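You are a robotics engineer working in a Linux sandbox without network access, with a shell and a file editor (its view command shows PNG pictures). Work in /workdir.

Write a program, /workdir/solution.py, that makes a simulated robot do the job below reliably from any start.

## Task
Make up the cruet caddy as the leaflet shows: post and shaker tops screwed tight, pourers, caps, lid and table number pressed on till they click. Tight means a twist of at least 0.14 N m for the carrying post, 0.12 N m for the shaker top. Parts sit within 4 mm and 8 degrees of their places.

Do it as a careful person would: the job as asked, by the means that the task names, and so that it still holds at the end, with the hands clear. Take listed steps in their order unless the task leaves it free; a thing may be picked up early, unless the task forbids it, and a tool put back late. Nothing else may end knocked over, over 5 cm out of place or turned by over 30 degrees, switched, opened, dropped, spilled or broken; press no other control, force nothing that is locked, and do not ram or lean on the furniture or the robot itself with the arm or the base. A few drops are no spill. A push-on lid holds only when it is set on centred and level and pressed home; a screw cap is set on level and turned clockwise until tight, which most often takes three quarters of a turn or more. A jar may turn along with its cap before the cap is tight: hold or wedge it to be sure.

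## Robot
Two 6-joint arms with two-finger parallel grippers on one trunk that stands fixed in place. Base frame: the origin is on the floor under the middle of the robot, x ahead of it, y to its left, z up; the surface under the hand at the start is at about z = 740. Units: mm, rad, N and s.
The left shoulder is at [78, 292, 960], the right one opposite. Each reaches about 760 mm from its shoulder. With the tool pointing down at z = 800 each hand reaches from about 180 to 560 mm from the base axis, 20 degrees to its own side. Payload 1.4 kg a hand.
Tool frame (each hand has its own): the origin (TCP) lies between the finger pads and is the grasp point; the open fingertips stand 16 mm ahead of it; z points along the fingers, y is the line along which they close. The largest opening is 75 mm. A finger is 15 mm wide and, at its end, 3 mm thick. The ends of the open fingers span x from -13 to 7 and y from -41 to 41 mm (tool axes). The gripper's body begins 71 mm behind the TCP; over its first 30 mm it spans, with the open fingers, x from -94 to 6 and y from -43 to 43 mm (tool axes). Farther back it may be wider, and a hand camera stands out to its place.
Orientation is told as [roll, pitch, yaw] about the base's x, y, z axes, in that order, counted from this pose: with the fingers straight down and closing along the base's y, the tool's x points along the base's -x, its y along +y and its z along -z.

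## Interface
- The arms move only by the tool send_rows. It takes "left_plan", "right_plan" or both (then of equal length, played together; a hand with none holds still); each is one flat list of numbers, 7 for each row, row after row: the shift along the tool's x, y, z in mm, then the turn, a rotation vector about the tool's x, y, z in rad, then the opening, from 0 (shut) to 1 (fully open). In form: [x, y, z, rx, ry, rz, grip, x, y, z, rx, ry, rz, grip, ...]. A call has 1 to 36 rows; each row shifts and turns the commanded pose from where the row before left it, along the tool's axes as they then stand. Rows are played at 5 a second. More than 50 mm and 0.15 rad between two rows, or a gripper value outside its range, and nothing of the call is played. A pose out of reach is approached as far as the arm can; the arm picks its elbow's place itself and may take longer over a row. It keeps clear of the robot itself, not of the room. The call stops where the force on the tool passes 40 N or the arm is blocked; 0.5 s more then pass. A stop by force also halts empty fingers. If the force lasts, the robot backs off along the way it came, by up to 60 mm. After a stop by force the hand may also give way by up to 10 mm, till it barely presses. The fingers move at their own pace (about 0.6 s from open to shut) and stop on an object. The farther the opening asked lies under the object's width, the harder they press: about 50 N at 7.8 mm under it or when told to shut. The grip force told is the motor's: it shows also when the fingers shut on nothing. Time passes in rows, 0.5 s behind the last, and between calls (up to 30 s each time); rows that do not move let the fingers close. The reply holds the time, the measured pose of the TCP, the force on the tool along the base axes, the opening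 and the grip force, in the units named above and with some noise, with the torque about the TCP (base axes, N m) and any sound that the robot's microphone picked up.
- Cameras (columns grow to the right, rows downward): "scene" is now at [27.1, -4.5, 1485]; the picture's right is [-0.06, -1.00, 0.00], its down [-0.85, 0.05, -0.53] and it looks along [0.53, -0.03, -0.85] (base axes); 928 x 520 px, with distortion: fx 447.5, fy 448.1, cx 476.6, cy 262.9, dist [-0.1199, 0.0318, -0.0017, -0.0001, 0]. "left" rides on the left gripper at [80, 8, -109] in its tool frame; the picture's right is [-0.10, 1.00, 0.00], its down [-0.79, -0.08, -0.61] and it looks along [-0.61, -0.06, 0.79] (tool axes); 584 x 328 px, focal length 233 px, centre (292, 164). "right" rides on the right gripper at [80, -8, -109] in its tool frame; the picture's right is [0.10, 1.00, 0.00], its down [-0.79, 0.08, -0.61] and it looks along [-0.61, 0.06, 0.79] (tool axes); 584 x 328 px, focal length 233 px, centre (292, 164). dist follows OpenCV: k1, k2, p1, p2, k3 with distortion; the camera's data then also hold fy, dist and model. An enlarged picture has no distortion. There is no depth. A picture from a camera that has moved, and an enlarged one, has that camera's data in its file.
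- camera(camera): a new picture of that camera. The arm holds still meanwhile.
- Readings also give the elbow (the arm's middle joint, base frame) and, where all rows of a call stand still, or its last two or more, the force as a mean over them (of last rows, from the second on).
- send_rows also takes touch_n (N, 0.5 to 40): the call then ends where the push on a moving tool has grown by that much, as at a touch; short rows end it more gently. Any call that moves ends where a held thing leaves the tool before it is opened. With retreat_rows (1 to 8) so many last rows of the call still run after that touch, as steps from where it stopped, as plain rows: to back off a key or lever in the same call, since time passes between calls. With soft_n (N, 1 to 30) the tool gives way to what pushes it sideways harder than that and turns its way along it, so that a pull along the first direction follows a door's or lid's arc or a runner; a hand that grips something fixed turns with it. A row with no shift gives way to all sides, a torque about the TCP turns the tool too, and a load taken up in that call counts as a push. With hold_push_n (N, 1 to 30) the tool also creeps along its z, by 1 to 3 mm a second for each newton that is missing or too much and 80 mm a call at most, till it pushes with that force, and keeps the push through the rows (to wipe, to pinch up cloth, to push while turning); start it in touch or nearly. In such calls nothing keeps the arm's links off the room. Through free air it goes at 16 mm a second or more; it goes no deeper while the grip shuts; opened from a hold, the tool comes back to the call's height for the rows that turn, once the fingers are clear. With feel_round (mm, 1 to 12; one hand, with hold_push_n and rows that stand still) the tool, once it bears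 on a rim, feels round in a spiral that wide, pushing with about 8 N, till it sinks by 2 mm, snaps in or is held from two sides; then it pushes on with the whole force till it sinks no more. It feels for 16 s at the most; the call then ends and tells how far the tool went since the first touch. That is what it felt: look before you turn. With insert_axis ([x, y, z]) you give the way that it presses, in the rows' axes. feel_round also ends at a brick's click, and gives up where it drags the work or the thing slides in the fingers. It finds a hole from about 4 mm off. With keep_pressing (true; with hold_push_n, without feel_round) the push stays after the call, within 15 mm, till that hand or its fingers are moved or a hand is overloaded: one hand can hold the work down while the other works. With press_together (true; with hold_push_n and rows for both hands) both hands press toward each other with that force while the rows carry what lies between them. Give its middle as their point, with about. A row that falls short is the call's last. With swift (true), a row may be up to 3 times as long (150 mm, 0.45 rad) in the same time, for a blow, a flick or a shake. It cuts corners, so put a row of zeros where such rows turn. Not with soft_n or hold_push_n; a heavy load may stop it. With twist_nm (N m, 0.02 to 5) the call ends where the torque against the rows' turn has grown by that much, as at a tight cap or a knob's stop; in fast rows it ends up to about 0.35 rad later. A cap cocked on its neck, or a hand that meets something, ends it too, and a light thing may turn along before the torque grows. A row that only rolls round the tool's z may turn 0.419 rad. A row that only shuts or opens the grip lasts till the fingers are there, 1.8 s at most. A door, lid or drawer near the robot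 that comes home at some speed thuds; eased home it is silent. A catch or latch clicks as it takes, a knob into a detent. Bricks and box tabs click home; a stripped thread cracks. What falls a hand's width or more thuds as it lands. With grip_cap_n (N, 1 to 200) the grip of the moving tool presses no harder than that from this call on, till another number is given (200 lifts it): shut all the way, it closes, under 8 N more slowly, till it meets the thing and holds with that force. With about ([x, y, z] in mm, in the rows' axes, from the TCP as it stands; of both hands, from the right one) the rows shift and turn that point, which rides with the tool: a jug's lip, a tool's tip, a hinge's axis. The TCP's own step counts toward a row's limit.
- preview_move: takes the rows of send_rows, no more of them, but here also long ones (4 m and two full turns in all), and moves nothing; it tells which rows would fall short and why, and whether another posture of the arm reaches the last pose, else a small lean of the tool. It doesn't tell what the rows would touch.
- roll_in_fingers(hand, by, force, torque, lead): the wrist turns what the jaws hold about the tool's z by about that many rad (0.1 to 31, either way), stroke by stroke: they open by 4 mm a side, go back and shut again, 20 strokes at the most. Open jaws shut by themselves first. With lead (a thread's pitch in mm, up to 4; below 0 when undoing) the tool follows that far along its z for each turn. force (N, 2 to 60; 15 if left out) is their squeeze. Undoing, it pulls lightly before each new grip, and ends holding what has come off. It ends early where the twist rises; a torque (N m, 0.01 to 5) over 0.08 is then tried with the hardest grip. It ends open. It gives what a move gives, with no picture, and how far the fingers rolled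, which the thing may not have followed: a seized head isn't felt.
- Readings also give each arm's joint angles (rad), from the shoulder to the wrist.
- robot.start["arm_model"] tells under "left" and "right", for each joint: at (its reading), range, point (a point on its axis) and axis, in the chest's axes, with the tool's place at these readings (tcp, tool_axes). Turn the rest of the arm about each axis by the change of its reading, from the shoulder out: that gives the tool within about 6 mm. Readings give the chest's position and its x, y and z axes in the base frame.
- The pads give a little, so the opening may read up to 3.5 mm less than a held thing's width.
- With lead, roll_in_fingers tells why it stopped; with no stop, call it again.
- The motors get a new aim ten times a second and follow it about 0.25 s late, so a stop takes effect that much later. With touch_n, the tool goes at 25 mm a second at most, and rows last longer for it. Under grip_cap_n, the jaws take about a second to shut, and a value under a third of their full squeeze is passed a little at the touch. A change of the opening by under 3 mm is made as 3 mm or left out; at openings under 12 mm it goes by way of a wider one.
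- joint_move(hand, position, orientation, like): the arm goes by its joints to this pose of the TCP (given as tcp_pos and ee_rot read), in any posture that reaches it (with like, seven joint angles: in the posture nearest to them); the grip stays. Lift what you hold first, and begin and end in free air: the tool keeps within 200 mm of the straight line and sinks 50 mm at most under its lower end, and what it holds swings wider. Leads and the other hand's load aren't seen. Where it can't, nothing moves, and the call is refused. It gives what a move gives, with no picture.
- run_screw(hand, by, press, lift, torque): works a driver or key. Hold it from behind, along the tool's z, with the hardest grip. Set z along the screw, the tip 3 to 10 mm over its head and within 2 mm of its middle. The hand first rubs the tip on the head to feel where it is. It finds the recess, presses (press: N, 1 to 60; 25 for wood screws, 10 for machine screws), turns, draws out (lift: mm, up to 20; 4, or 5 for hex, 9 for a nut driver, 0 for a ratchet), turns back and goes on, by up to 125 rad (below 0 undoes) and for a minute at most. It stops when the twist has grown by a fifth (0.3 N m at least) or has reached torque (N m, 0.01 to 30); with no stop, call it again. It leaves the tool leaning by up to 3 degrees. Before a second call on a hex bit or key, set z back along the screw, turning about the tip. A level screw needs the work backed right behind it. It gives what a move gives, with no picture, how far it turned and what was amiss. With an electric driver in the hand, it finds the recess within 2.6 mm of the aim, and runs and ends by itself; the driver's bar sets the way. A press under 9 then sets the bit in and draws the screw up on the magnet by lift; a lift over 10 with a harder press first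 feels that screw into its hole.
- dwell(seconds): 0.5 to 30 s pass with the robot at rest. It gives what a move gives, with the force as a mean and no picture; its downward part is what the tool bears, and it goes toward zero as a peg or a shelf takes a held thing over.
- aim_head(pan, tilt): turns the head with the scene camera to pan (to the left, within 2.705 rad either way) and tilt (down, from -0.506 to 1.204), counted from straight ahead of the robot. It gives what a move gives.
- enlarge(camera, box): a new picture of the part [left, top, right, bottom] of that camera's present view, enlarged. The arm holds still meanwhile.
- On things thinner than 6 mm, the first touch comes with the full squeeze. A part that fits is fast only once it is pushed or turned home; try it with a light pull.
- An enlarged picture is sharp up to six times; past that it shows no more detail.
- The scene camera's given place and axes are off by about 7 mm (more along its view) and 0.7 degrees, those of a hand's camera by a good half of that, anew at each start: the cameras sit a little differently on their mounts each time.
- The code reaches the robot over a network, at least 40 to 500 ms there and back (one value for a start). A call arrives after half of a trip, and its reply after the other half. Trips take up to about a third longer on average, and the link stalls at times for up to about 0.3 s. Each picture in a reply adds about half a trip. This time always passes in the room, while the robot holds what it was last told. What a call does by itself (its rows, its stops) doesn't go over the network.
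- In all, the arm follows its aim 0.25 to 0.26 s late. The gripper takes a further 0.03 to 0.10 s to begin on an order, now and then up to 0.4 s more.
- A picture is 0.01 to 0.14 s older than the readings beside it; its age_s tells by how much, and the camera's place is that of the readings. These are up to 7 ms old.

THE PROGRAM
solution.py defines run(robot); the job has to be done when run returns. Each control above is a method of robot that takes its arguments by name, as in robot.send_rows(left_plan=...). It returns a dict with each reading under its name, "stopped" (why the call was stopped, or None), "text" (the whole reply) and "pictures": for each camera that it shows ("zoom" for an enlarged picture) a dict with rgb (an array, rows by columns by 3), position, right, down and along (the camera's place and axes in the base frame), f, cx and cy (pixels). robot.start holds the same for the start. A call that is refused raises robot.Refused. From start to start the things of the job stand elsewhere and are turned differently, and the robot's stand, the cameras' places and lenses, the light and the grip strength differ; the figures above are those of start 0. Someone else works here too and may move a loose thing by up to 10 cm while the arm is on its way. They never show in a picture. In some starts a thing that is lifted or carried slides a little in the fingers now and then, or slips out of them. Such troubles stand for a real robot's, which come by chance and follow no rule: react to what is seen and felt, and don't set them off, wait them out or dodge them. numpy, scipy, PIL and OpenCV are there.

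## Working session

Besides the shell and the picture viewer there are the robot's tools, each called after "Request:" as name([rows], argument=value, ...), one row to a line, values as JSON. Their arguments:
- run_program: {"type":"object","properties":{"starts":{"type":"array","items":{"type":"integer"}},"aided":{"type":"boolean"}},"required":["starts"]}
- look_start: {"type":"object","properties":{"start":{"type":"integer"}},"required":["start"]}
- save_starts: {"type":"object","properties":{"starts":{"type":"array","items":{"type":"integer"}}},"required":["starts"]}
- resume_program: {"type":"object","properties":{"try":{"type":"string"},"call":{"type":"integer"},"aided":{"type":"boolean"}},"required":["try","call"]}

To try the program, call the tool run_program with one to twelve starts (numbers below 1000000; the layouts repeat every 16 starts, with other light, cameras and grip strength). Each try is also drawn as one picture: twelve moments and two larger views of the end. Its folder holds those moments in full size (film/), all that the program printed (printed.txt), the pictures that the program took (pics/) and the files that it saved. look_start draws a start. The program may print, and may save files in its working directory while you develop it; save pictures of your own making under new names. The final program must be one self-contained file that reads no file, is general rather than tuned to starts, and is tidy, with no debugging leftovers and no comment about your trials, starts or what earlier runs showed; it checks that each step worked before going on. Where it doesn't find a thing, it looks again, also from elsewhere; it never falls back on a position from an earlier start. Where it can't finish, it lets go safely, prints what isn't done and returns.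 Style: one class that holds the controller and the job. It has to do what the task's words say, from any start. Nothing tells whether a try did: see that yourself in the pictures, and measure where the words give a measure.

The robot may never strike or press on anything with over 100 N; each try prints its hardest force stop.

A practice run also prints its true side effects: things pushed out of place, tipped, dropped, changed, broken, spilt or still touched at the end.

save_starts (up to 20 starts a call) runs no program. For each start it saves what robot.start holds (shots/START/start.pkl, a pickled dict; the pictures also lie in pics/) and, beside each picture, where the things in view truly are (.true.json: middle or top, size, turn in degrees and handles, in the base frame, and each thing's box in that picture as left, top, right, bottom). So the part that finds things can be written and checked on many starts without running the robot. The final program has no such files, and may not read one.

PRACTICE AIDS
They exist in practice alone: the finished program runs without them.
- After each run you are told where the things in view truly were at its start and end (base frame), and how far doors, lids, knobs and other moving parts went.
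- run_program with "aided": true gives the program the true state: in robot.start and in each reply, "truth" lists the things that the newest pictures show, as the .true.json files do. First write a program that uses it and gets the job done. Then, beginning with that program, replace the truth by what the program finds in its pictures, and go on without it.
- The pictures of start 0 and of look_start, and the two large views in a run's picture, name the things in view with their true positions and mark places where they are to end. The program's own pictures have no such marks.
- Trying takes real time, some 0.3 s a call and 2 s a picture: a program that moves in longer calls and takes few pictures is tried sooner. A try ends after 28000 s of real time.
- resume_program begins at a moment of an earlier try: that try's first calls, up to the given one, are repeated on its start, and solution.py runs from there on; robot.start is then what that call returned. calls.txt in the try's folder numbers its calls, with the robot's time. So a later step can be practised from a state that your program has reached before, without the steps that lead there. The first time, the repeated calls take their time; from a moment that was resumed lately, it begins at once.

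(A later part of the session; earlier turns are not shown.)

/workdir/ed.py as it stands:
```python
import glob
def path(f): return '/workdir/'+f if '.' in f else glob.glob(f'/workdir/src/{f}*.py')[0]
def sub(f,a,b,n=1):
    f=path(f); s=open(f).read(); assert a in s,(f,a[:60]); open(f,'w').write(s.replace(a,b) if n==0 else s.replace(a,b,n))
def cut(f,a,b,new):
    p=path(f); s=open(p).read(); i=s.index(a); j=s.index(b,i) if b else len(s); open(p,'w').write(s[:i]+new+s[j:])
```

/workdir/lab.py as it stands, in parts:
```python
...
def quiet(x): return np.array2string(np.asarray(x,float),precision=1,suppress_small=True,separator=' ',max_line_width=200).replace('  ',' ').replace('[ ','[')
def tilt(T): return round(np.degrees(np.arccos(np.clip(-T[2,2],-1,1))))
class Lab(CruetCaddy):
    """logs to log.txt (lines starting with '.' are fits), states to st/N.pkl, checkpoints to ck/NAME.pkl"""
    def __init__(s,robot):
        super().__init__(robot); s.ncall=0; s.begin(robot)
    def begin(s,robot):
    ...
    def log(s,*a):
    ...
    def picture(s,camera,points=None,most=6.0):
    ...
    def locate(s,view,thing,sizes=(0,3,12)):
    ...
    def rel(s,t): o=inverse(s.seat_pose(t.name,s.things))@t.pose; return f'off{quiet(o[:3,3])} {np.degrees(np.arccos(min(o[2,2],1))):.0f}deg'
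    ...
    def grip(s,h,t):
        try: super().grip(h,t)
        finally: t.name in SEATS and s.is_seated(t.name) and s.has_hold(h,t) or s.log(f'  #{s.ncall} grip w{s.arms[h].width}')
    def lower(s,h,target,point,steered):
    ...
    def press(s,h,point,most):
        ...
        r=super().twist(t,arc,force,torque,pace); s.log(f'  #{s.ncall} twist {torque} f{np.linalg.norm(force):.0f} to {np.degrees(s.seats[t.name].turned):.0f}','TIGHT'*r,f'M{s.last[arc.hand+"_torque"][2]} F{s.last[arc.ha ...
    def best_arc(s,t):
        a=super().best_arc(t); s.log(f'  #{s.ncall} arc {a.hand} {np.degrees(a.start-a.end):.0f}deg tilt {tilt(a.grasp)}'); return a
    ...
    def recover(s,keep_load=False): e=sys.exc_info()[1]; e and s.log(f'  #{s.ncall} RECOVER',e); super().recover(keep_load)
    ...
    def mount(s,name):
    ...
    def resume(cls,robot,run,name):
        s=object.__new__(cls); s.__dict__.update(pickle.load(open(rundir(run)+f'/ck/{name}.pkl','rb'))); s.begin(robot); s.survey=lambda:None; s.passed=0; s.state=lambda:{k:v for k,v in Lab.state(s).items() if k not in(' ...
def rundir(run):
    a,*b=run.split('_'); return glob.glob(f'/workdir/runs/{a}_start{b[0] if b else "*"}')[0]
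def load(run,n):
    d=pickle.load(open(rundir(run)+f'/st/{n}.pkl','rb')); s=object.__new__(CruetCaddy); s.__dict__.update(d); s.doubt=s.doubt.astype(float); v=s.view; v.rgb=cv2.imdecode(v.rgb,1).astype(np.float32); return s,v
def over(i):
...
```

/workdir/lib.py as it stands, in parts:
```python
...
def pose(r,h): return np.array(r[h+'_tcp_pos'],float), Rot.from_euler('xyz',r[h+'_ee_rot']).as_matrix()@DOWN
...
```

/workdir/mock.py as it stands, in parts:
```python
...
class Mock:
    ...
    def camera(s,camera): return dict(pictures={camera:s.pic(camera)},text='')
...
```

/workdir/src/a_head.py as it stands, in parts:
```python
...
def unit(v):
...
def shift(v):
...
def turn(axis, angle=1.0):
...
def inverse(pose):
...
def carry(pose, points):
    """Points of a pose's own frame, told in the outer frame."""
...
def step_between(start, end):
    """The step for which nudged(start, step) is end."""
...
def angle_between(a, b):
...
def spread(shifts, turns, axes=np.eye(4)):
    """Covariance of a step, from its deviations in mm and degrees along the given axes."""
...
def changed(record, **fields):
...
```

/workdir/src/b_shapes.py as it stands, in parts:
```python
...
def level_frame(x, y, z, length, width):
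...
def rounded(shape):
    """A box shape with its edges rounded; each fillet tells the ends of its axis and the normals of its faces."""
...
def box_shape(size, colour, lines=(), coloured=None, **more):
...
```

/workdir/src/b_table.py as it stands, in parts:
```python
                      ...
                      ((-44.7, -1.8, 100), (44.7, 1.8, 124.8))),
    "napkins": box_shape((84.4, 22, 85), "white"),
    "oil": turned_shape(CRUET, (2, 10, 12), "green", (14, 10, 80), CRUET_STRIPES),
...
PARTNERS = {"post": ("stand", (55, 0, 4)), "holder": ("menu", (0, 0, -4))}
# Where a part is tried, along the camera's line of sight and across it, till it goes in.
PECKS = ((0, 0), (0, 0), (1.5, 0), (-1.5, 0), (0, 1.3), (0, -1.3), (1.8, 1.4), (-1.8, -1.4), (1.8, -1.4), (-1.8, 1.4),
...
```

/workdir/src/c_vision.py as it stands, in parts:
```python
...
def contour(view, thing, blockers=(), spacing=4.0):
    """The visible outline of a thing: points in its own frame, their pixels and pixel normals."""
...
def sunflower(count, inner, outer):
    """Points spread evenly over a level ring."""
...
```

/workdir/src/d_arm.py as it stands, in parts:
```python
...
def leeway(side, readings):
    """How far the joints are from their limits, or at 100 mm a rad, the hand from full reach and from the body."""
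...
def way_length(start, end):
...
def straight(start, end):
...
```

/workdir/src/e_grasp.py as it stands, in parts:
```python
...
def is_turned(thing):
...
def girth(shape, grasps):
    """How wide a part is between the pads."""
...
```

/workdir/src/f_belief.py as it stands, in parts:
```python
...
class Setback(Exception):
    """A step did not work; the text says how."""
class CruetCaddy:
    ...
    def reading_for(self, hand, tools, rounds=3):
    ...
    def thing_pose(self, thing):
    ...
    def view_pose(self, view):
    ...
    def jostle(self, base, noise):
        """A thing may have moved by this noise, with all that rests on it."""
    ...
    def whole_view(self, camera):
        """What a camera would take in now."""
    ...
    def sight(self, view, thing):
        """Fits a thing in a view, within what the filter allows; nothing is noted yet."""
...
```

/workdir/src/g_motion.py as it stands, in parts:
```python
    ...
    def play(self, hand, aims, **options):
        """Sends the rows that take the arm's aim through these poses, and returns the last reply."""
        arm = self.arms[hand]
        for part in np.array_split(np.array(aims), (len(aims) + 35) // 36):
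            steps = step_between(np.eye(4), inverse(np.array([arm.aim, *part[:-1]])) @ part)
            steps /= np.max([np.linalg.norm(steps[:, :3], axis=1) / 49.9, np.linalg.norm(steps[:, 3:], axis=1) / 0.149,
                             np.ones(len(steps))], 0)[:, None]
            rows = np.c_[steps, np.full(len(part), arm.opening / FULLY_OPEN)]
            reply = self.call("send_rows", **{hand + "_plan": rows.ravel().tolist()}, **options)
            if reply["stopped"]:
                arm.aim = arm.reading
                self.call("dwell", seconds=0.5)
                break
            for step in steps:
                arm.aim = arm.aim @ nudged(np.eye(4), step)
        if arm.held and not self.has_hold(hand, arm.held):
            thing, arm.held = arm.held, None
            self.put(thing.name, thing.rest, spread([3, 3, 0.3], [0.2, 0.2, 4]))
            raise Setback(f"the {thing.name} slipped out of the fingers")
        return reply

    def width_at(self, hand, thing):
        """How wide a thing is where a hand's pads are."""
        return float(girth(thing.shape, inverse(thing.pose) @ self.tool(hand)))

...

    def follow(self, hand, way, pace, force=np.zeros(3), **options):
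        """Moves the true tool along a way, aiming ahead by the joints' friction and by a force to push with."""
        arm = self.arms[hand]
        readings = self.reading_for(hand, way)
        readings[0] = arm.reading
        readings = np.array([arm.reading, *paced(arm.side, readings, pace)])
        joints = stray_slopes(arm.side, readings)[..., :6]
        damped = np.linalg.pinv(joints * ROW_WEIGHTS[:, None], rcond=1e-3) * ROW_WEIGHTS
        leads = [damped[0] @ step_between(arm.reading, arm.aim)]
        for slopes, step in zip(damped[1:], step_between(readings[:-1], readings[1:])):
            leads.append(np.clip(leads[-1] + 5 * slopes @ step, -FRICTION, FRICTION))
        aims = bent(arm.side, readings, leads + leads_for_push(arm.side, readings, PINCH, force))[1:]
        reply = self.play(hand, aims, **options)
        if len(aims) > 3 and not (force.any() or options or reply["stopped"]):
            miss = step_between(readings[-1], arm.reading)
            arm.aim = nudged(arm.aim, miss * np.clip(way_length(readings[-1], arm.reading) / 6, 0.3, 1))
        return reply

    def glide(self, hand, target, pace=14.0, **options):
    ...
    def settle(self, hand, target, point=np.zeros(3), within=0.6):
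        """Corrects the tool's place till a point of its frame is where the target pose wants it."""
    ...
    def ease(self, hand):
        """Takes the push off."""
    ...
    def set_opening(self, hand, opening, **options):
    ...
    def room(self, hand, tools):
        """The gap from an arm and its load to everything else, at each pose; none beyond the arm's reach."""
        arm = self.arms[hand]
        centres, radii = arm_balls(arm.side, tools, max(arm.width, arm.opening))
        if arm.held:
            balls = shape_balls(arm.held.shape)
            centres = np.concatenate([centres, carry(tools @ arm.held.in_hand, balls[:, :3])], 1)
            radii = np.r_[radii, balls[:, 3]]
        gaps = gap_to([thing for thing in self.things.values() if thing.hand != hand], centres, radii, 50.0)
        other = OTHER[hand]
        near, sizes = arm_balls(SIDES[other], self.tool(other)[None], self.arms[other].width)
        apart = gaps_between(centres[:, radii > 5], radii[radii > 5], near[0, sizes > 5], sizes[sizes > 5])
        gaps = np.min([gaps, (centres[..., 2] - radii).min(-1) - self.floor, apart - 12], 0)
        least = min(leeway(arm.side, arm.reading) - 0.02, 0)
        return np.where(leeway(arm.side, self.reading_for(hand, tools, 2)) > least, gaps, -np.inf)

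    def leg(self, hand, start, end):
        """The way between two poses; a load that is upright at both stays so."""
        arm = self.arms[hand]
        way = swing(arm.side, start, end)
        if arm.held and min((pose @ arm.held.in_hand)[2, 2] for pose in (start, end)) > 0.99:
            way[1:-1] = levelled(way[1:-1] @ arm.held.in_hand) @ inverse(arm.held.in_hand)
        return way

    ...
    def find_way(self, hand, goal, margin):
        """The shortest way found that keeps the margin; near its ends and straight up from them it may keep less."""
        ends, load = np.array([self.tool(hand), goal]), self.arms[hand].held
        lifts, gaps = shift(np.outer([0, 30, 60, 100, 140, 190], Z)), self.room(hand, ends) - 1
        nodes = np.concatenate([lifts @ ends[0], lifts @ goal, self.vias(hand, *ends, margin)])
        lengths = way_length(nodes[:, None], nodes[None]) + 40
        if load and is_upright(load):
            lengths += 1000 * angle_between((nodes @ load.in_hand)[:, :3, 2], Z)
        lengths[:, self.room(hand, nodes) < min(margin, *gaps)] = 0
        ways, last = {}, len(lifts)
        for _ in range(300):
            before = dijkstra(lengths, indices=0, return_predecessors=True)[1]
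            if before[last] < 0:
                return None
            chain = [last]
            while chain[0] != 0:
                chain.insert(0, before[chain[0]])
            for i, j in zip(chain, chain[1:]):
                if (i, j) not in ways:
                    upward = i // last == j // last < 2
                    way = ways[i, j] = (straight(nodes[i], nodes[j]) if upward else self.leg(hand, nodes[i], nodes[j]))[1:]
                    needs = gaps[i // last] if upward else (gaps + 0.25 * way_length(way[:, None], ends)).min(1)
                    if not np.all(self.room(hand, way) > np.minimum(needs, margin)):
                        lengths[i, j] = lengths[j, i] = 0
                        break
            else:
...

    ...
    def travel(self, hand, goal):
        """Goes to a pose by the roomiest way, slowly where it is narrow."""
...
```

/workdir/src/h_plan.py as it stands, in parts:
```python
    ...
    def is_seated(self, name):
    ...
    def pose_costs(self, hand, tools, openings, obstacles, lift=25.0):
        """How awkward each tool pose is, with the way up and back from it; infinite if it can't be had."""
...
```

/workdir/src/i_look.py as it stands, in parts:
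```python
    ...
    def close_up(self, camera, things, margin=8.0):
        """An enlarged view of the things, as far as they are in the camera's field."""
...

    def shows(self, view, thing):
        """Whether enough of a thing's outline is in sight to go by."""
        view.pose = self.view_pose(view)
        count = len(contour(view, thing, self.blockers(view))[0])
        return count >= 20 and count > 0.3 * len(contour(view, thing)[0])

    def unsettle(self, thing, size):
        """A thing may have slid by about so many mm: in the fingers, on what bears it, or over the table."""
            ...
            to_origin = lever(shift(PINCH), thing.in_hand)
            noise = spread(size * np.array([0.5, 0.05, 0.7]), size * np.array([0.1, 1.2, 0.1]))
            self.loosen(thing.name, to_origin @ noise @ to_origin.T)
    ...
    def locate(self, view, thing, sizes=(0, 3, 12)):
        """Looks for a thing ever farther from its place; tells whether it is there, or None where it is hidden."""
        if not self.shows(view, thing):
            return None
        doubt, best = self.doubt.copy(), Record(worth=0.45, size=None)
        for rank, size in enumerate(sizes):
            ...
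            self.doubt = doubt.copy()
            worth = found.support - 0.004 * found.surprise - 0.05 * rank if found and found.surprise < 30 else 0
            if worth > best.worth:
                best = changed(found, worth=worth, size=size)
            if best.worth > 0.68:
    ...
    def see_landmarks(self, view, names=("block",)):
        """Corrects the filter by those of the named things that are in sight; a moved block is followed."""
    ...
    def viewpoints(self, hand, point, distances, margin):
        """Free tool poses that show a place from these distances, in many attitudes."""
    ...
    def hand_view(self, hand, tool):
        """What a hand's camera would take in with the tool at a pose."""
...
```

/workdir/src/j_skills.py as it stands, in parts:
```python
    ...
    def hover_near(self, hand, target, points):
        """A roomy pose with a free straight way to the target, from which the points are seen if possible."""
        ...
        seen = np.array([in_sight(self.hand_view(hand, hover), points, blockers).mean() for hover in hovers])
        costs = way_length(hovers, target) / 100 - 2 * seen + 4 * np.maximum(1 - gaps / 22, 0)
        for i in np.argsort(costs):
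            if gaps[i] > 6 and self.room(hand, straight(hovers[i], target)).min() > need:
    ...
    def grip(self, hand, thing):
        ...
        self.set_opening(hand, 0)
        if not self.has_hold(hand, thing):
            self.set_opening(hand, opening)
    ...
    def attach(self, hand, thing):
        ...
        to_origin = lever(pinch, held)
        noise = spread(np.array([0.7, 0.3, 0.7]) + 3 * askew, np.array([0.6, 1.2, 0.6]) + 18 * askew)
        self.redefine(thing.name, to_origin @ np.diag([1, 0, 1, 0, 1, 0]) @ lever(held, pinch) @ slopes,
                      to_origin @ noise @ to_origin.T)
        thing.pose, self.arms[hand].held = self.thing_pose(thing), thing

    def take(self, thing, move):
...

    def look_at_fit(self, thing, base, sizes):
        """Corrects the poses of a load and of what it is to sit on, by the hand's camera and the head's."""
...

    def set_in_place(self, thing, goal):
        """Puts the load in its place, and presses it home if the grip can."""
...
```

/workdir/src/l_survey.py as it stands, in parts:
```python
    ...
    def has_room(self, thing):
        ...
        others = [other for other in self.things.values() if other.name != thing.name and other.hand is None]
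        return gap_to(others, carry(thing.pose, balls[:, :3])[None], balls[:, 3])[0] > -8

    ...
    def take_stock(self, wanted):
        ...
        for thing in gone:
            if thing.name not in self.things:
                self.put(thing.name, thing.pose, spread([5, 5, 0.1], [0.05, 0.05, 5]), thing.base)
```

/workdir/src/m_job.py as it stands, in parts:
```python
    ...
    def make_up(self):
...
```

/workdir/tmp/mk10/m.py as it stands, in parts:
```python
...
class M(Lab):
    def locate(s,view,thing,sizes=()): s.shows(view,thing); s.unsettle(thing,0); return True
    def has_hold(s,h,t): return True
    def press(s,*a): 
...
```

```bash
cd /workdir; cat > tmp/e1.py <<'EOF'
from ed import *
sub('b_table','''    "napkins": box_shape((84.4, 22, 85), "white"),''','''    "napkins": rounded(box_shape((85, 22, 85), "white", [line for y in (-11, 11) for size in (73, 75) for line in carry(
        shift([0, y, 42.5]) @ turn(X, np.pi / 2), level_frame(0, 0, 0, size, size))])),''')
sub('lab.py',"s.doubt=s.doubt.astype(float); v=s.view;","s.doubt=s.doubt.astype(float); reshape(s); v=s.view;")
sub('lab.py',"s.begin(robot); s.survey=","reshape(s); s.begin(robot); s.survey=")
sub('lab.py',"def rundir(run):","def reshape(s):\n    for t in s.things.values(): t.shape=SHAPES[t.kind]; t.gripped=getattr(t,'gripped',0)\ndef rundir(run):")
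EOF
./py tmp/e1.py; cat show.py; cat > tmp/t1.py <<'EOF'
from lab import *
old=box_shape((84.4,22,85),"white"); new=SHAPES['napkins']; print(len(new.lines),len(new.fillets))
for run,ns in (('038_33',(295,309,314,337,619,640)),('038_39',(1120,1125,1130,1200)),('038_34',(560,600)),('038_35',(1000,1100))):
    have=sorted(int(f.split('/')[-1][:-4]) for f in glob.glob(rundir(run)+'/st/*.pkl'))
    for n in ns:
        k=[h for h in have if h>=n][:3]
        for h in k:
            out=[]
            for sh in (old,new):
                s,v=load(run,h); t=s.things['napkins']; t.shape=sh
                if not s.shows(v,t): break
                s.unsettle(t,3); f=s.sight(v,t); out.append(f'n{f.seen} sup {f.support:.2f} sur {f.surprise:.0f} d{quiet(step_between(t.pose,f.pose)*[1,1,1,57,57,57])}')
            if out: print(run,h,v.camera[0],' | '.join(out))
EOF
./py tmp/t1.py | cut -c1-170
```

```text
"""show.py RUN[_START] n:thing,thing ... overlays fits (or with prefix ~ the prior belief) on logged picture n"""
from lab import *
ims=[]
for a in sys.argv[2:]:
    if a[0]=='@': sys.argv[1]=a[1:]; continue
    n,*names=a.split(':'); s,v=load(sys.argv[1],n); names=[x.replace('_',' ') for x in names[0].split(',')] if names and names[0] else []; F=[]
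    for nm in names:
        if nm[0]=='~': F.append(s.things[nm[1:]]); continue
        f=s.sight(v,s.things[nm])
        if f: F.append(f); print(n,nm,f.seen,round(f.support,2),round(f.surprise,1),quiet(step_between(s.things[nm].pose,f.pose)*[1,1,1,57,57,57]))
    k=float(os.environ.get('K',1)); im=draw(v,F,s.blockers(v),s=k*584/v.size[0],gamma=.75)
    ims.append(cv2.resize(im if v.camera=='scene' else im[::-1,::-1],(int(584*k),int(328*k))))
grid(ims,min(len(ims),int(os.environ.get('C',2))))
16 12
038_33 295 s n228 sup 0.79 sur 11 d[2.4 -3.1 -4.5 -0.3 -0. -0. ] | n455 sup 0.80 sur 1 d[-0.8 1.  1.6 -0.1 -0.  0.3]
038_33 297 r n119 sup 0.91 sur 4 d[-0. -0.3 -2.1 0.1 -0.2 0.7] | n195 sup 0.95 sur 1 d[-0.9 -0.1 -0.7 0.2 -0.2 0.7]
038_33 298 r n195 sup 0.92 sur 5 d[0.7 -0. -1.3 0.2 -0.4 0.9] | n317 sup 0.94 sur 3 d[-0.3 0.  0.1 0.2 -0.3 0.9]
038_33 309 s n138 sup 0.80 sur 15 d[-1.1 -5.2 7.5 -2.2 -0.7 0.3] | n414 sup 0.94 sur 8 d[-2.2 -5.5 4.6 -2.1 0.1 0.4]
038_33 312 r n97 sup 0.80 sur 0 d[0.3 0.3 -0.3 0.1 -0.2 -0. ] | n146 sup 0.86 sur 1 d[0.3 -1.2 0.8 -0.3 -0.3 -0. ]
038_33 313 r n206 sup 0.87 sur 1 d[0.3 0.3 -0.2 0.1 -0.1 -0.3] | n361 sup 0.89 sur 2 d[0.2 -1.  1.2 -0. -0.1 -0.4]
038_33 314 s n159 sup 0.95 sur 19 d[-3.2 -5.7 9. -2.1 0.5 0.4] | n471 sup 0.95 sur 12 d[-2.1 -5.9 6.1 -2.  0.2 0.4]
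038_33 335 r n102 sup 0.87 sur 1 d[0.2 -3.8 0.9 -2.8 -0.1 -0.2] | n153 sup 0.87 sur 2 d[0.1 -4.1 1.9 -2.7 -0.1 -0.2]
038_33 336 r n158 sup 0.86 sur 1 d[0.4 -0.6 0.2 -0.3 -0.2 0. ] | n270 sup 0.87 sur 2 d[0.3 -5.6 0.9 -3.8 -0.3 -0.2]
038_33 337 s n185 sup 0.94 sur 15 d[-2.3 -3.8 6.7 -2. -0.7 0.6] | n494 sup 0.94 sur 8 d[-2.3 -3.9 5.3 -1.9 0.1 0.5]
038_33 358 r n100 sup 0.87 sur 1 d[0. -3.4 0.8 -2.7 0. -0.2] | n149 sup 0.88 sur 1 d[-0.1 -4.  1.9 -2.6 -0. -0.2]
038_33 359 r n145 sup 0.88 sur 2 d[0.3 -3.9 -0.9 -3.6 -0.2 -0.1] | n241 sup 0.86 sur 1 d[0.1 -1.4 1.3 -0.2 -0.2 -0. ]
038_33 619 s n226 sup 0.83 sur 7 d[-1.9 3.3 6.2 1.4 0.1 -0.2] | n525 sup 0.94 sur 5 d[-0.4 3.2 2.7 1.3 -0.6 -0.3]
038_33 627 l n106 sup 0.92 sur 1 d[-0.1 2.  0.2 2.1 0.1 0.1] | n139 sup 0.97 sur 1 d[-0.1 3.3 -0.3 2.9 0.1 0.2]
038_33 628 l n176 sup 0.89 sur 7 d[0.  2.6 -2.3 5.5 -0.2 0.2] | n266 sup 0.97 sur 3 d[0.2 3.4 -0.6 3.3 0.  0.5]
038_33 651 l n107 sup 0.90 sur 1 d[-0.2 0.9 -0.3 0.8 0.2 0.2] | n138 sup 0.96 sur 2 d[-0.2 4.2 -0.1 3.2 0.2 0.1]
038_33 652 l n176 sup 0.90 sur 6 d[-0.2 3.5 -1.7 5.4 -0.  0.1] | n278 sup 0.96 sur 4 d[0.  4.3 -0.2 3.4 0.2 0.6]
038_33 653 s n256 sup 0.86 sur 18 d[-1.5 4.7 5.6 0.7 -1.1 -0.3] | n557 sup 0.88 sur 7 d[-1.3 4.5 3.8 0.7 -0.4 -0.3]
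038_39 1120 r n97 sup 0.86 sur 3 d[-0.2 -3.8 -2.3 -4.2 0.1 0.3] | n159 sup 0.84 sur 2 d[-0.1 -4.8 -0.9 -4.2 0.1 0.4]
038_39 1121 r n144 sup 0.84 sur 2 d[-0.1 -3.3 -1.4 -3.5 0.1 0.2] | n245 sup 0.88 sur 2 d[0. -5.1 0.3 -3.8 0.1 0.2]
038_39 1122 s n233 sup 0.46 sur 26 d[1.6 7.8 9.8 3.9 -0.6 0.5] | n545 sup 0.32 sur 6 d[1.7 0.9 4.3 1.6 -0.3 -0.3]
038_39 1125 r n107 sup 0.89 sur 1 d[0.2 2.4 -0.8 2. -0.1 0.1] | n177 sup 0.90 sur 1 d[0.3 1.2 0.3 1.8 -0.2 0.2]
038_39 1126 r n125 sup 0.94 sur 0 d[0.1 1.8 -0.7 1.8 -0.1 0. ] | n237 sup 0.93 sur 2 d[0.2 -0.1 1.  1.5 -0.1 0.1]
038_39 1127 s n243 sup 0.92 sur 8 d[0.4 -3.9 3.7 -0.4 -0.  0.3] | n553 sup 0.92 sur 7 d[-0.7 -3.8 4.1 -0.4 -0.3 0.3]
038_39 1148 r n117 sup 0.87 sur 1 d[0.2 1.6 -0.6 1.8 -0.1 0.1] | n177 sup 0.91 sur 2 d[0.4 1.1 0.5 1.9 -0.2 0.1]
038_39 1149 r n164 sup 0.88 sur 1 d[0.2 0.6 -0.4 1.3 -0.1 0. ] | n261 sup 0.92 sur 2 d[0.3 -0.4 1.  1.4 -0.2 0.1]
038_39 1150 s n245 sup 0.91 sur 9 d[0.2 -4.5 3.7 -0.3 0.1 0.1] | n552 sup 0.92 sur 9 d[-1. -4.4 4. -0.3 -0.2 0.1]
038_39 1211 r n117 sup 0.88 sur 1 d[0.1 1. -0.4 1.6 -0.1 0.1] | n173 sup 0.90 sur 2 d[0.2 -3.5 -1.3 -2.5 -0.1 0.2]
038_39 1212 r n154 sup 0.90 sur 1 d[0.1 -2.4 -1.8 -2. -0.1 0.1] | n265 sup 0.92 sur 3 d[0.2 -0.8 1.2 1.4 -0.2 0.1]
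038_39 1213 s n245 sup 0.91 sur 10 d[1. -4.7 3.5 -0.2 -0.2 0.1] | n549 sup 0.91 sur 9 d[-0.6 -4.4 4.4 -0.1 0.  0.2]
038_34 560 l n165 sup 0.82 sur 1 d[-0.2 -0.5 0.2 -1.4 0.7 -0.2] | n253 sup 0.90 sur 2 d[-1.4 -3. -0.3 -2.8 1.5 -0.5]
038_34 561 s n194 sup 0.79 sur 14 d[2.9 -0.9 -2.6 -1. -0.1 -1.2] | n309 sup 0.85 sur 3 d[-0.9 -2.4 1.8 -1.  0.3 -0.7]
038_34 564 l n116 sup 0.90 sur 1 d[0.2 0.  0.1 -1.1 0.4 -0.1] | n180 sup 0.93 sur 1 d[-0.6 -1.1 1.3 -0.1 0.1 -0.1]
038_34 610 l n115 sup 0.90 sur 1 d[-0.3 -0.8 0.4 -1.5 0.6 -0.1] | n181 sup 0.94 sur 2 d[-1.7 -3.3 2.1 -2.1 1. -0.2]
038_34 611 l n165 sup 0.88 sur 1 d[-0.3 -0.8 0.4 -1.4 0.6 -0.1] | n260 sup 0.92 sur 1 d[-0.6 -1.3 1.4 -0.2 0.1 -0.1]
038_34 612 s n162 sup 0.73 sur 14 d[2.6 -2. -3. -2.2 0.8 -1.1] | n335 sup 0.81 sur 3 d[-1.2 -3.5 1.9 -2.1 0.9 -0.7]
038_35 1001 l n77 sup 0.92 sur 2 d[0.  1.9 2.1 2.2 -0. -0. ] | n132 sup 0.91 sur 2 d[0.1 3.8 1.9 2.3 -0.  0. ]
038_35 1002 l n111 sup 0.91 sur 4 d[0.1 1.6 2.6 2.3 -0.1 0. ] | n193 sup 0.76 sur 5 d[-0.4 -0.  3.6 0.3 0.2 0.1]
038_35 1003 s n203 sup 0.80 sur 18 d[4.3 7.4 -5.9 2. -0.  1.2] | n555 sup 0.88 sur 9 d[0.3 5.4 2.4 2.5 -0.8 0.1]
038_35 1114 l n77 sup 0.93 sur 6 d[-0.2 5.6 3.6 4.5 0.2 -0. ] | n132 sup 0.93 sur 6 d[-0.1 7.5 3.7 4.6 0.2 0. ]
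038_35 1115 l n113 sup 0.92 sur 7 d[-0.1 4.8 3.8 4.2 0.1 0. ] | n189 sup 0.75 sur 4 d[-0.5 -2.3 1.6 -1.  0.3 0.2]
038_35 1116 s n271 sup 0.76 sur 22 d[3.5 10.1 0.6 5. -1.2 0.3] | n553 sup 0.87 sur 11 d[-0.  8.5 4.6 4.8 -0.6 -0. ]
```

```bash
cd /workdir; cat > tmp/e2.py <<'EOF'
from ed import *
# 1. locate
cut('i_look','    def shows(','    def unsettle(','''    def shows(self, view, thing):
        """How many points of a thing's outline are in sight; none if they are too few to go by."""
        view.pose = self.view_pose(view)
        count = len(contour(view, thing, self.blockers(view))[0])
        return count if count >= 20 and count > 0.3 * len(contour(view, thing)[0]) else 0

''')
sub('i_look','''            noise = spread(size * np.array([0.5, 0.05, 0.7]), size * np.array([0.1, 1.2, 0.1]))''',
'''            rocking = 0.1 if is_turned(thing) else 0.5
            noise = spread(size * np.array([0.5, 0.05, 0.7]), size * np.array([rocking, 1.2, rocking]))''')
sub('i_look','''        if not self.shows(view, thing):
            return None
        doubt, best = self.doubt.copy(), Record(worth=0.45, size=None)''','''        count, doubt, best = self.shows(view, thing), self.doubt.copy(), Record(worth=0.45, size=None)
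        if not count:
            return None''')
sub('i_look','''            worth = found.support - 0.004 * found.surprise - 0.05 * rank if found and found.surprise < 30 else 0
            if worth > best.worth:
                best = changed(found, worth=worth, size=size)''','''            if found and found.surprise < 30:
                worth = 0.35 + (found.support - 0.35) * min(1.1 * found.seen / count, 1) - 0.004 * found.surprise - 0.05 * rank
                best = changed(found, worth=worth, size=size) if worth > best.worth else best''')
sub('j_skills','''        noise = spread(np.array([0.7, 0.3, 0.7]) + 3 * askew, np.array([0.6, 1.2, 0.6]) + 18 * askew)''',
'''        rocking = 0.6 if is_turned(thing) else 1.5
        noise = spread(np.array([0.7, 0.3, 0.7]) + 3 * askew, np.array([rocking, 1.2, rocking]) + 18 * askew)''')
# 4. slides
sub('j_skills','''        thing.pose, self.arms[hand].held = self.thing_pose(thing), thing
''','''        thing.pose, thing.gripped, self.arms[hand].held = self.thing_pose(thing), self.arms[hand].width, thing
''')
cut('g_motion','''        if arm.held and not self.has_hold''','    def width_at','''        if arm.held:
            self.mind_load(arm, arm.held)
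        return reply

    def mind_load(self, arm, thing):
        """Tells from the opening whether the load is gone, or has slid down till the pads hold a thinner piece."""
        if arm.width < 1.3:
            arm.held = None
            self.put(thing.name, thing.rest, spread([3, 3, 0.3], [0.2, 0.2, 4]))
            raise Setback(f"the {thing.name} slipped out of the fingers")
        if is_turned(thing) and arm.width < thing.gripped - 2.5:
            holds = inverse(self.tool(thing.hand)) @ shift(np.outer(np.arange(60), -Z)) @ thing.pose
            misses = np.abs(girth(thing.shape, inverse(holds)) - arm.width - 0.7)
            thing.in_hand, thing.gripped = holds[np.maximum(misses, 1.5).argmin()], arm.width
            thing.pose = self.thing_pose(thing)
            self.unsettle(thing, 4)
            raise Setback(f"the {thing.name} has slid in the fingers")

''')
cut('g_motion','    def has_hold','    def follow','')
sub('j_skills','        if not self.has_hold(hand, thing):','        if not 1.3 < self.arms[hand].width < self.width_at(hand, thing) + 7:')
sub('lab.py',"s.is_seated(t.name) and s.has_hold(h,t) or","s.is_seated(t.name) and s.arms[h].width>1.3 or")
# 5. keep off the joints' limits
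sub('g_motion','''        lengths = way_length(nodes[:, None], nodes[None]) + 40
''','''        lengths = way_length(nodes[:, None], nodes[None]) + 40 + 200 * self.cramped(hand, nodes)
''')
sub('g_motion','''    def leg(self''','''    def cramped(self, hand, tools):
        """How near each pose is to the arm's limits, from 0 to 1."""
        return np.clip(1 - leeway(SIDES[hand], self.reading_for(hand, tools, 2)) / 0.2, 0, 1)

    def leg(self''')
sub('j_skills','''4 * np.maximum(1 - gaps / 22, 0)
''','''4 * np.maximum(1 - gaps / 22, 0) + 3 * self.cramped(hand, hovers)
''')
# 7. phantoms
sub('l_survey',"balls[:, 3])[0] > -8","balls[:, 3])[0] > -min(thing.shape.radius / 3, 8)")
sub('l_survey',"            if thing.name not in self.things:\n                self.put(","            if thing.name not in self.things and thing.name not in wanted:\n                self.put(")
# 2. witness
cut('j_skills','    def look_at_fit(','    def set_in_place(','''    def look_at_fit(self, thing, base, cameras, sizes):
        """Corrects the poses of a load and of what it is to sit on; tells how many of the cameras saw both."""
        self.see_landmarks(self.picture(thing.hand))
        seen, both = [], 0
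        for camera in cameras:
            if camera == OTHER[thing.hand]:
                self.see_landmarks(self.picture(camera))
            view = self.close_up(camera, [thing] if base.name == "block" else [thing, base], 15 if base.name == "block" else 8)
            seen.append(self.locate(view, base, (0, 3)))
            both += bool(self.locate(view, thing, sizes) and seen[-1])
        if False in seen and True not in seen:
            raise Setback(f"the {base.name} is not where it was")
        return both

    def witness(self, thing, base):
        """Brings the free hand's camera to where it sees a load and its place from the side, if it can."""
        hand, foot = OTHER[thing.hand], thing.pose[:3, 3]
        ray = unit(foot - self.whole_view(thing.hand).pose[:3, 3])
        blockers = [other for other in self.blockers(self.cameras[hand]) if other.name != hand + " fingers"]

        def worth(tool):
            view = self.hand_view(hand, tool)
            sight = foot - view.pose[:3, 3]
            shares = [len(contour(view, part, blockers, 1.0)[0]) / (len(contour(view, part, (), 1.0)[0]) + 20) for part in (thing, base)]
            return np.prod(shares) * np.linalg.norm(np.cross(unit(sight), ray)) / (np.linalg.norm(sight) + 200)

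        tools = np.concatenate([self.viewpoints(hand, foot, distances, 45)[:30] for distances in ((100, 250), (250, 420))])
        try:
            if len(tools):
                self.travel(hand, max(tools, key=worth))
        except Setback as setback:
            print(setback)
        self.hand = thing.hand

    def hook_in(self, thing, rim):
        """Dips one corner of a flat load, which is over its slot's rim, slides it to the slot's end and levels it."""
        hand, half = thing.hand, thing.shape.rim[:, 0].max()

        def tool(end, lean, inset, height):
            return (shift(height * Z) @ rim @ shift(end * (half - inset) * X) @ turn(Y, end * lean) @ shift(-end * half * X)
                    @ inverse(thing.in_hand))

        obstacles = [other for other in self.things.values() if other is not thing]
        choices = list(product((-1, 1), (0.17, 0.11, 0.0)))
        costs = self.pose_costs(hand, np.array([tool(*choice, 4, -8) for choice in choices]), thing.gripped, obstacles, 12.0)
        end, lean = choices[(np.minimum(costs, 99) - 40 * np.array(choices)[:, 1]).argmin()]
        inset, depth, corner = 24 * lean, 60 * lean, carry(thing.in_hand, end * half * X)
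        self.glide(hand, tool(end, lean, inset, 4), 6.0)
        self.settle(hand, tool(end, lean, inset, 3.5), corner)
        if self.lower(hand, tool(end, lean, inset, -depth), corner, 5) > 2.5:
            return False
        self.follow(hand, np.concatenate([straight(self.tool(hand), tool(end, lean, -8 * lean, -depth)),
                                          straight(tool(end, lean, -8 * lean, -depth), tool(end, 0, -4 * lean, -0.7 * depth))]), 3.0)
        return True

    def sinks_in(self, thing, home):
        """Lowers the load from just over its rim, with a light push where it sticks; tells whether it went in."""
        hand, entry, foot = thing.hand, self.seats[thing.name].entry, thing.in_hand[:3, 3]
        above = lambda gap: shift(gap * Z) @ home @ inverse(thing.in_hand)
        if is_turned(thing):
            self.settle(hand, above(entry + 3.5), foot)
        elif not self.hook_in(thing, shift(entry * Z) @ home):
            return False
        for steered in (5 * is_turned(thing), 0, 0):
            left = self.lower(hand, above(-2), foot, steered) - 2
            if self.clicked or left < min(entry - 4, 8):
                return True
            self.press(hand, foot, 6)
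            if left + step_between(thing.pose, home)[2] < 1.5:
                break
        return self.clicked

    def insert(self, thing, goal):
        """Brings the load over its place and lowers it, trying round about till it goes in."""
        hand, seat = thing.hand, self.seats[thing.name]
        base, cameras = self.things[seat.base], [hand, "scene"]
        place = inverse(base.pose) @ goal
        above = lambda gap: shift((seat.entry + gap) * Z) @ base.pose @ place @ inverse(thing.in_hand)
        marks = carry(goal, sunflower(8, 25, 35) + (seat.entry + 3) * Z)
        self.travel(hand, self.hover_near(hand, above(14), marks))
        self.look_at_fit(thing, base, cameras, (1, 4, 12))
        self.glide(hand, above(14))
        for count, (along, across) in enumerate(PECKS):
            self.glide(hand, above(5), 6.0)
            self.settle(hand, above(5), thing.in_hand[:3, 3], 1.5)
            if (self.look_at_fit(thing, base, cameras, (0.5, 4, 12)) < 2 or count) and len(cameras) == 2:
                self.witness(thing, base)
                cameras.append(OTHER[hand])
                self.look_at_fit(thing, base, cameras[::-1], (0.5, 4, 12))
            doubtful = thing.pose[:3, 3] - self.whole_view(hand).pose[:3, 3] if is_turned(thing) else goal[:3, 1]
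            doubtful = unit(doubtful * [1, 1, 0])
            if self.sinks_in(thing, shift(along * doubtful + across * np.cross(Z, doubtful)) @ base.pose @ place):
                return
            self.ease(hand)
            self.glide(hand, shift(max(above(5)[2, 3] - self.tool(hand)[2, 3], 5) * Z) @ self.tool(hand), 4.0)
            self.jostle(self.things["block"], BLOCK_SLIDE)
        raise Setback(f"the {thing.name} does not go in")

''')
sub('b_table',"# Where a part is tried, along the camera's line of sight and across it, till it goes in.","# Where a part is tried till it goes in: along the way in which its place is most in doubt, and across it.")
sub('lab.py',"    def best_arc(s,t):","""    def witness(s,t,b):
        super().witness(t,b); h=OTHER[t.hand]; e=s.whole_view(h).pose[:3,3]; p=t.pose[:3,3]
        s.log(f'  #{s.ncall} witness at {np.linalg.norm(p-e):.0f} angle {np.degrees(angle_between(p-e,p-s.whole_view(t.hand).pose[:3,3])):.0f}')
    def hook_in(s,t,rim): r=super().hook_in(t,rim); s.log(f'  #{s.ncall} hooked {r} F{s.last[t.hand+"_force"]}',s.rel(t)); return r
    def best_arc(s,t):""")
EOF
./py tmp/e2.py; cat tmp/mm.sh; cat mock.py | head -70
```

```text
cd /workdir; sed -i "s#mock_start0'#mock_start0'#" tmp/m.py
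run(){ for i in "$@"; do mkdir -p tmp/mk$i; sed "s#tmp/mock_start0#tmp/mk$i#g" tmp/m.py > tmp/mk$i/m.py; ./py tmp/mk$i/m.py $i 2>&1 | uniq | tail -3 | cut -c1-200 > tmp/mk$i/out; done; }
A=(); B=(); k=0; for i in "$@"; do if ((k%2)); then B+=($i); else A+=($i); fi; k=$((k+1)); done
run "${A[@]}" & run "${B[@]}"; wait
for i in "$@"; do cat tmp/mk$i/out | grep -v 'made up'; grep -h 'arc ' tmp/mk$i/log$i.txt | awk '{printf "%s %s/%s; ", $3,$4,$6}'; grep -c 'stop \[.*from' tmp/mk$i/log$i.txt; grep -h RECOVER tmp/mk$i/log$i.txt | grep -v None | cut -d' ' -f5- | uniq | head -3; done
"""kinematic stand-in for the robot: blank pictures, checks row limits. python3 mock.py START runs solution.py"""
from dev import *
import os,runpy
class Mock:
    class Refused(Exception): pass
    def __init__(s,i):
        s.start=pickle.load(open(f'/workdir/shots/{i}/start.pkl','rb')); s.T={h:read_tool(s.start,h) for h in SIDES}; s.w={h:75. for h in SIDES}; s.t=0; s.n=0
        s.M={h:inverse(s.T[h])@camera_pose(s.start['pictures'][h]) for h in SIDES}; s.scene=camera_pose(s.start['pictures']['scene'])
    def reply(s):
        r=dict(stopped=None,text='',clock=s.t); s.n+=1
        for h in SIDES:
            r.update({h+'_tcp_pos':s.T[h][:3,3].tolist(),h+'_ee_rot':Rotation.from_matrix((s.T[h]@DOWN)[:3,:3]).as_euler('xyz').tolist(),h+'_width':s.w[h],h+'_force':[0,0,0],h+'_mean force':[0,0,0],h+'_torque':[0,0,0],h+'_grip_force':0})
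        return r
    def send_rows(s,left_plan=None,right_plan=None,**k):
        for h,p in(('left',left_plan),('right',right_plan)):
            if p is None: continue
            assert all(type(x) is float for x in p); p=np.reshape(p,(-1,7)); assert 1<=len(p)<=36; s.t+=.2*len(p)+.5
            for r in p:
                assert np.linalg.norm(r[:3])<=50 and np.linalg.norm(r[3:6])<=.15 and 0<=r[6]<=1,r
                s.T[h]=s.T[h]@nudged(np.eye(4),r[:6]); s.w[h]=75*r[6]
                if leeway(SIDES[h],s.T[h])<-.03: s.bad=getattr(s,'bad',{}); s.bad.setdefault(s.n,posture(SIDES[h],s.T[h]).angles.round(2))
        return s.reply()
    def dwell(s,seconds): return s.reply()
    def aim_head(s,pan,tilt): return s.reply()
    def pic(s,c,box=None):
        p=dict(s.start['pictures'][c]); P=s.scene if c=='scene' else s.T[c]@s.M[c]; H,W=p['rgb'].shape[:2]
        p.update(position=P[:3,3],right=P[:3,0],down=P[:3,1],along=P[:3,2],rgb=p['rgb']*0+128)
        if box:
            assert 0<=box[0]<box[2]<=W and 0<=box[1]<box[3]<=H,box
            z=W/(box[2]-box[0]); p.update(f=p['f']*z,cx=(p['cx']-box[0])*z,cy=(p['cy']-box[1])*z); p.pop('dist',0)
        return p
    def camera(s,camera): return dict(pictures={camera:s.pic(camera)},text='')
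    def enlarge(s,camera,box): return dict(pictures={'zoom':s.pic(camera,box)},text='')
if __name__=='__main__':
    i=int(sys.argv[1]); d=f'/workdir/tmp/mock_start{i}'; os.makedirs(d,exist_ok=True); os.chdir(d); os.environ['MOCK']='1'
    m=Mock(i); t=time.time(); runpy.run_path('/workdir/solution.py')['run'](m); print('mock ok',m.n,m.t,time.time()-t)
```

```bash
cd /workdir; cat > res.sh <<'EOF'
# res.sh RUN_START 'part' 'part,part' : solution.py resumes at that part's checkpoint and mounts the listed parts (all if empty)
cat > /workdir/solution.py <<EOT
import sys; sys.path.insert(0,'/workdir')
from lab import *
def run(robot):
    s=Lab.resume(robot,'$1','$2')
    try:
        if '$3':
            for n in '$3'.split(','): s.mount(n)
            s.recover()
        else: s.make_up()
    finally: s.log(f'END #{s.ncall} clock {s.last["clock"]} real {time.time()-s.t0:.0f}')
EOT
grep "^== $2 " /workdir/runs/${1%_*}_start${1#*_}/log.txt
EOF
cat tmp/m.py; bash tmp/mm.sh 7 10; bash res.sh 038_39 menu menu,napkins
```

```text
import os; os.environ['MOCK']='1'
from lab import *
from feas import world
import mock
os.makedirs('/workdir/tmp/mock_start0',exist_ok=True); os.chdir('/workdir/tmp/mock_start0')
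class M(Lab):
    def locate(s,view,thing,sizes=()): s.shows(view,thing); s.unsettle(thing,0); return True
    def has_hold(s,h,t): return True
    def press(s,*a): 
        s.clicked|=a[2]>10; a=(a[0],a[1],1); super().press(*a)
    def bear(s,h,rest,p,f): return super().bear(h,rest,p,f*0)
    def twist(s,t,arc,f,tq,pace): return super().twist(t,arc,f*0,tq,pace) or s.seats[t.name].turned>(24 if t.kind=='post' else 13)
    def survey(s): pass
    def take_stock(s,w):
        for h in SIDES: s.park(h)
for i in map(int,sys.argv[1:]):
    s=world(i,M); s.reading_for=lambda h,t,r=1:t.copy(); 0
    try: s.make_up()
    finally: print(i,s.ncall,round(s.last['clock']),round(time.time()-s.t0),list(getattr(s.robot,'bad',{}).items())[:4]); os.rename('log.txt',f'log{i}.txt')
pepper: the fingers missed the pepper
Not done: post, number, menu, napkins, oil, vinegar, pourer 1, pourer 2, cap 1, cap 2, salt, pot, pepper, top 1, top 2, lid
7 864 1357 117 []
0
the fingers missed the post
the fingers missed the napkins
the fingers missed the menu
pot: the fingers missed the pot
Not done: post, number, menu, napkins, oil, vinegar, pourer 1, pourer 2, cap 1, cap 2, salt, pot, pepper, top 1, top 2, lid
10 852 1272 117 []
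0
the fingers missed the post
the fingers missed the menu
the fingers missed the napkins
== menu #281 clock 434 real 465
```

```bash
cd /workdir; python3 - <<'EOF'
s=open('tmp/m.py').read()
s=s.replace("    def has_hold(s,h,t): return True\n","    def mind_load(s,a,t): pass\n    def grip(s,h,t): s.set_opening(h,s.width_at(h,t))\n    def look_at_fit(s,*a): super().look_at_fit(*a); return 1\n")
open('tmp/m.py','w').write(s)
EOF
bash tmp/mm.sh 7 10; grep -h witness tmp/mk7/log7.txt tmp/mk10/log10.txt | awk '{printf "%s/%s ",$4,$6}'
```

```text
7 1093 1275 99 []
right 200deg/10; right 165deg/48; right 145deg/48; 0
10 1147 1317 74 []
left 130deg/40; left 170deg/48; left 150deg/40; 0
309/79 297/71 323/58 316/93 430/79 321/85 297/93 298/91 270/110 242/78 343/72 290/87 310/55 341/97 282/97 302/109 310/85 298/93 262/107 351/83 302/83 514/68 291/77 271/97 279/102 409/86 378/83 304/53 397/77 343/98 326/82 343/93 
```

Request:
resume_program(try="038_start39", call=281, aided=true)

```text
start 39: the program ran to its end; ended at 2110 s after 843 calls; force stops 0; side effects: none; picture: runs/039_start39/film.png
truly, at the start (base frame, mm): cruet caddy block middle [465.0, -190.0, 761.0], turned -90.0 degrees; ceramic oil cruet middle [340.0, -141.0, 796.0], turned -4.0 degrees; ceramic vinegar cruet middle [598.0, 36.0, 796.0], turned 100.0 degrees; salt shaker middle [529.0, 188.0, 771.0], turned 113.0 degrees; pepper shaker middle [494.0, 72.0, 771.0], turned -25.0 degrees; toothpick pot middle [600.0, -146.0, 774.0], turned -113.0 degrees; napkin pack middle [315.0, -398.0, 782.0], turned 60.0 degrees; tapas menu middle [583.0, -395.0, 806.0], turned -78.0 degrees; carrying post middle [457.0, -527.0, 818.0], turned -86.0 degrees; table number middle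 [299.0, -593.0, 752.0], turned 36.0 degrees; steel pourer middle [277.0, -496.0, 751.0], turned 50.0 degrees; pourer cap middle [507.0, -584.0, 747.0], turned -51.0 degrees; steel pourer middle [464.0, -662.0, 751.0], turned -13.0 degrees; pourer cap middle [611.0, -214.0, 747.0], turned -100.0 degrees; shaker top middle [264.0, -117.0, 749.0], turned -23.0 degrees; shaker top middle [679.0, 50.0, 749.0], turned -13.0 degrees
truly, at the end (base frame, mm): cruet caddy block middle [483.0, -89.0, 761.0], turned -107.0 degrees; ceramic oil cruet middle [292.0, -167.0, 796.0], turned -49.0 degrees; ceramic vinegar cruet middle [630.0, 19.0, 796.0], turned 97.0 degrees; salt shaker middle [627.0, 236.0, 771.0], turned -4.0 degrees; pepper shaker middle [503.0, 345.0, 771.0], turned 104.0 degrees; toothpick pot middle [600.0, -146.0, 774.0], turned -113.0 degrees; napkin pack middle [533.0, -40.0, 812.0], turned 89.0 degrees; tapas menu middle [694.0, 170.0, 742.0], turned -115.0 degrees; carrying post middle [491.0, -91.0, 844.0], turned -72.0 degrees; table number middle [491.0, -91.0, 919.0], turned 81.0 degrees; steel pourer middle [277.0, -496.0, 751.0], turned 50.0 degrees; pourer cap middle [507.0, -584.0, 747.0], turned -51.0 degrees; steel pourer middle [464.0, -662.0, 751.0], turned -13.0 degrees; pourer cap middle [611.0, -214.0, 747.0], turned -100.0 degrees; shaker top middle [264.0, -117.0, 749.0], turned -23.0 degrees; shaker top middle [679.0, 50.0, 749.0], turned -13.0 degrees
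napkins: the napkins does not sit in its place
napkins: the napkins is not where it was
napkins: the right arm did not get where it was going
the right arm did not get where it was going
napkins: the napkins is not to be found
napkins: the fingers missed the napkins
napkins: the left arm did not get where it was going
the left arm did not get where it was going
napkins: the left arm did not get where it was going
the left arm did not get where it was going
napkins: no hand can bring the napkins to its place
napkins: the napkins is not to be found
napkins: no hand can bring the napkins to its place
```

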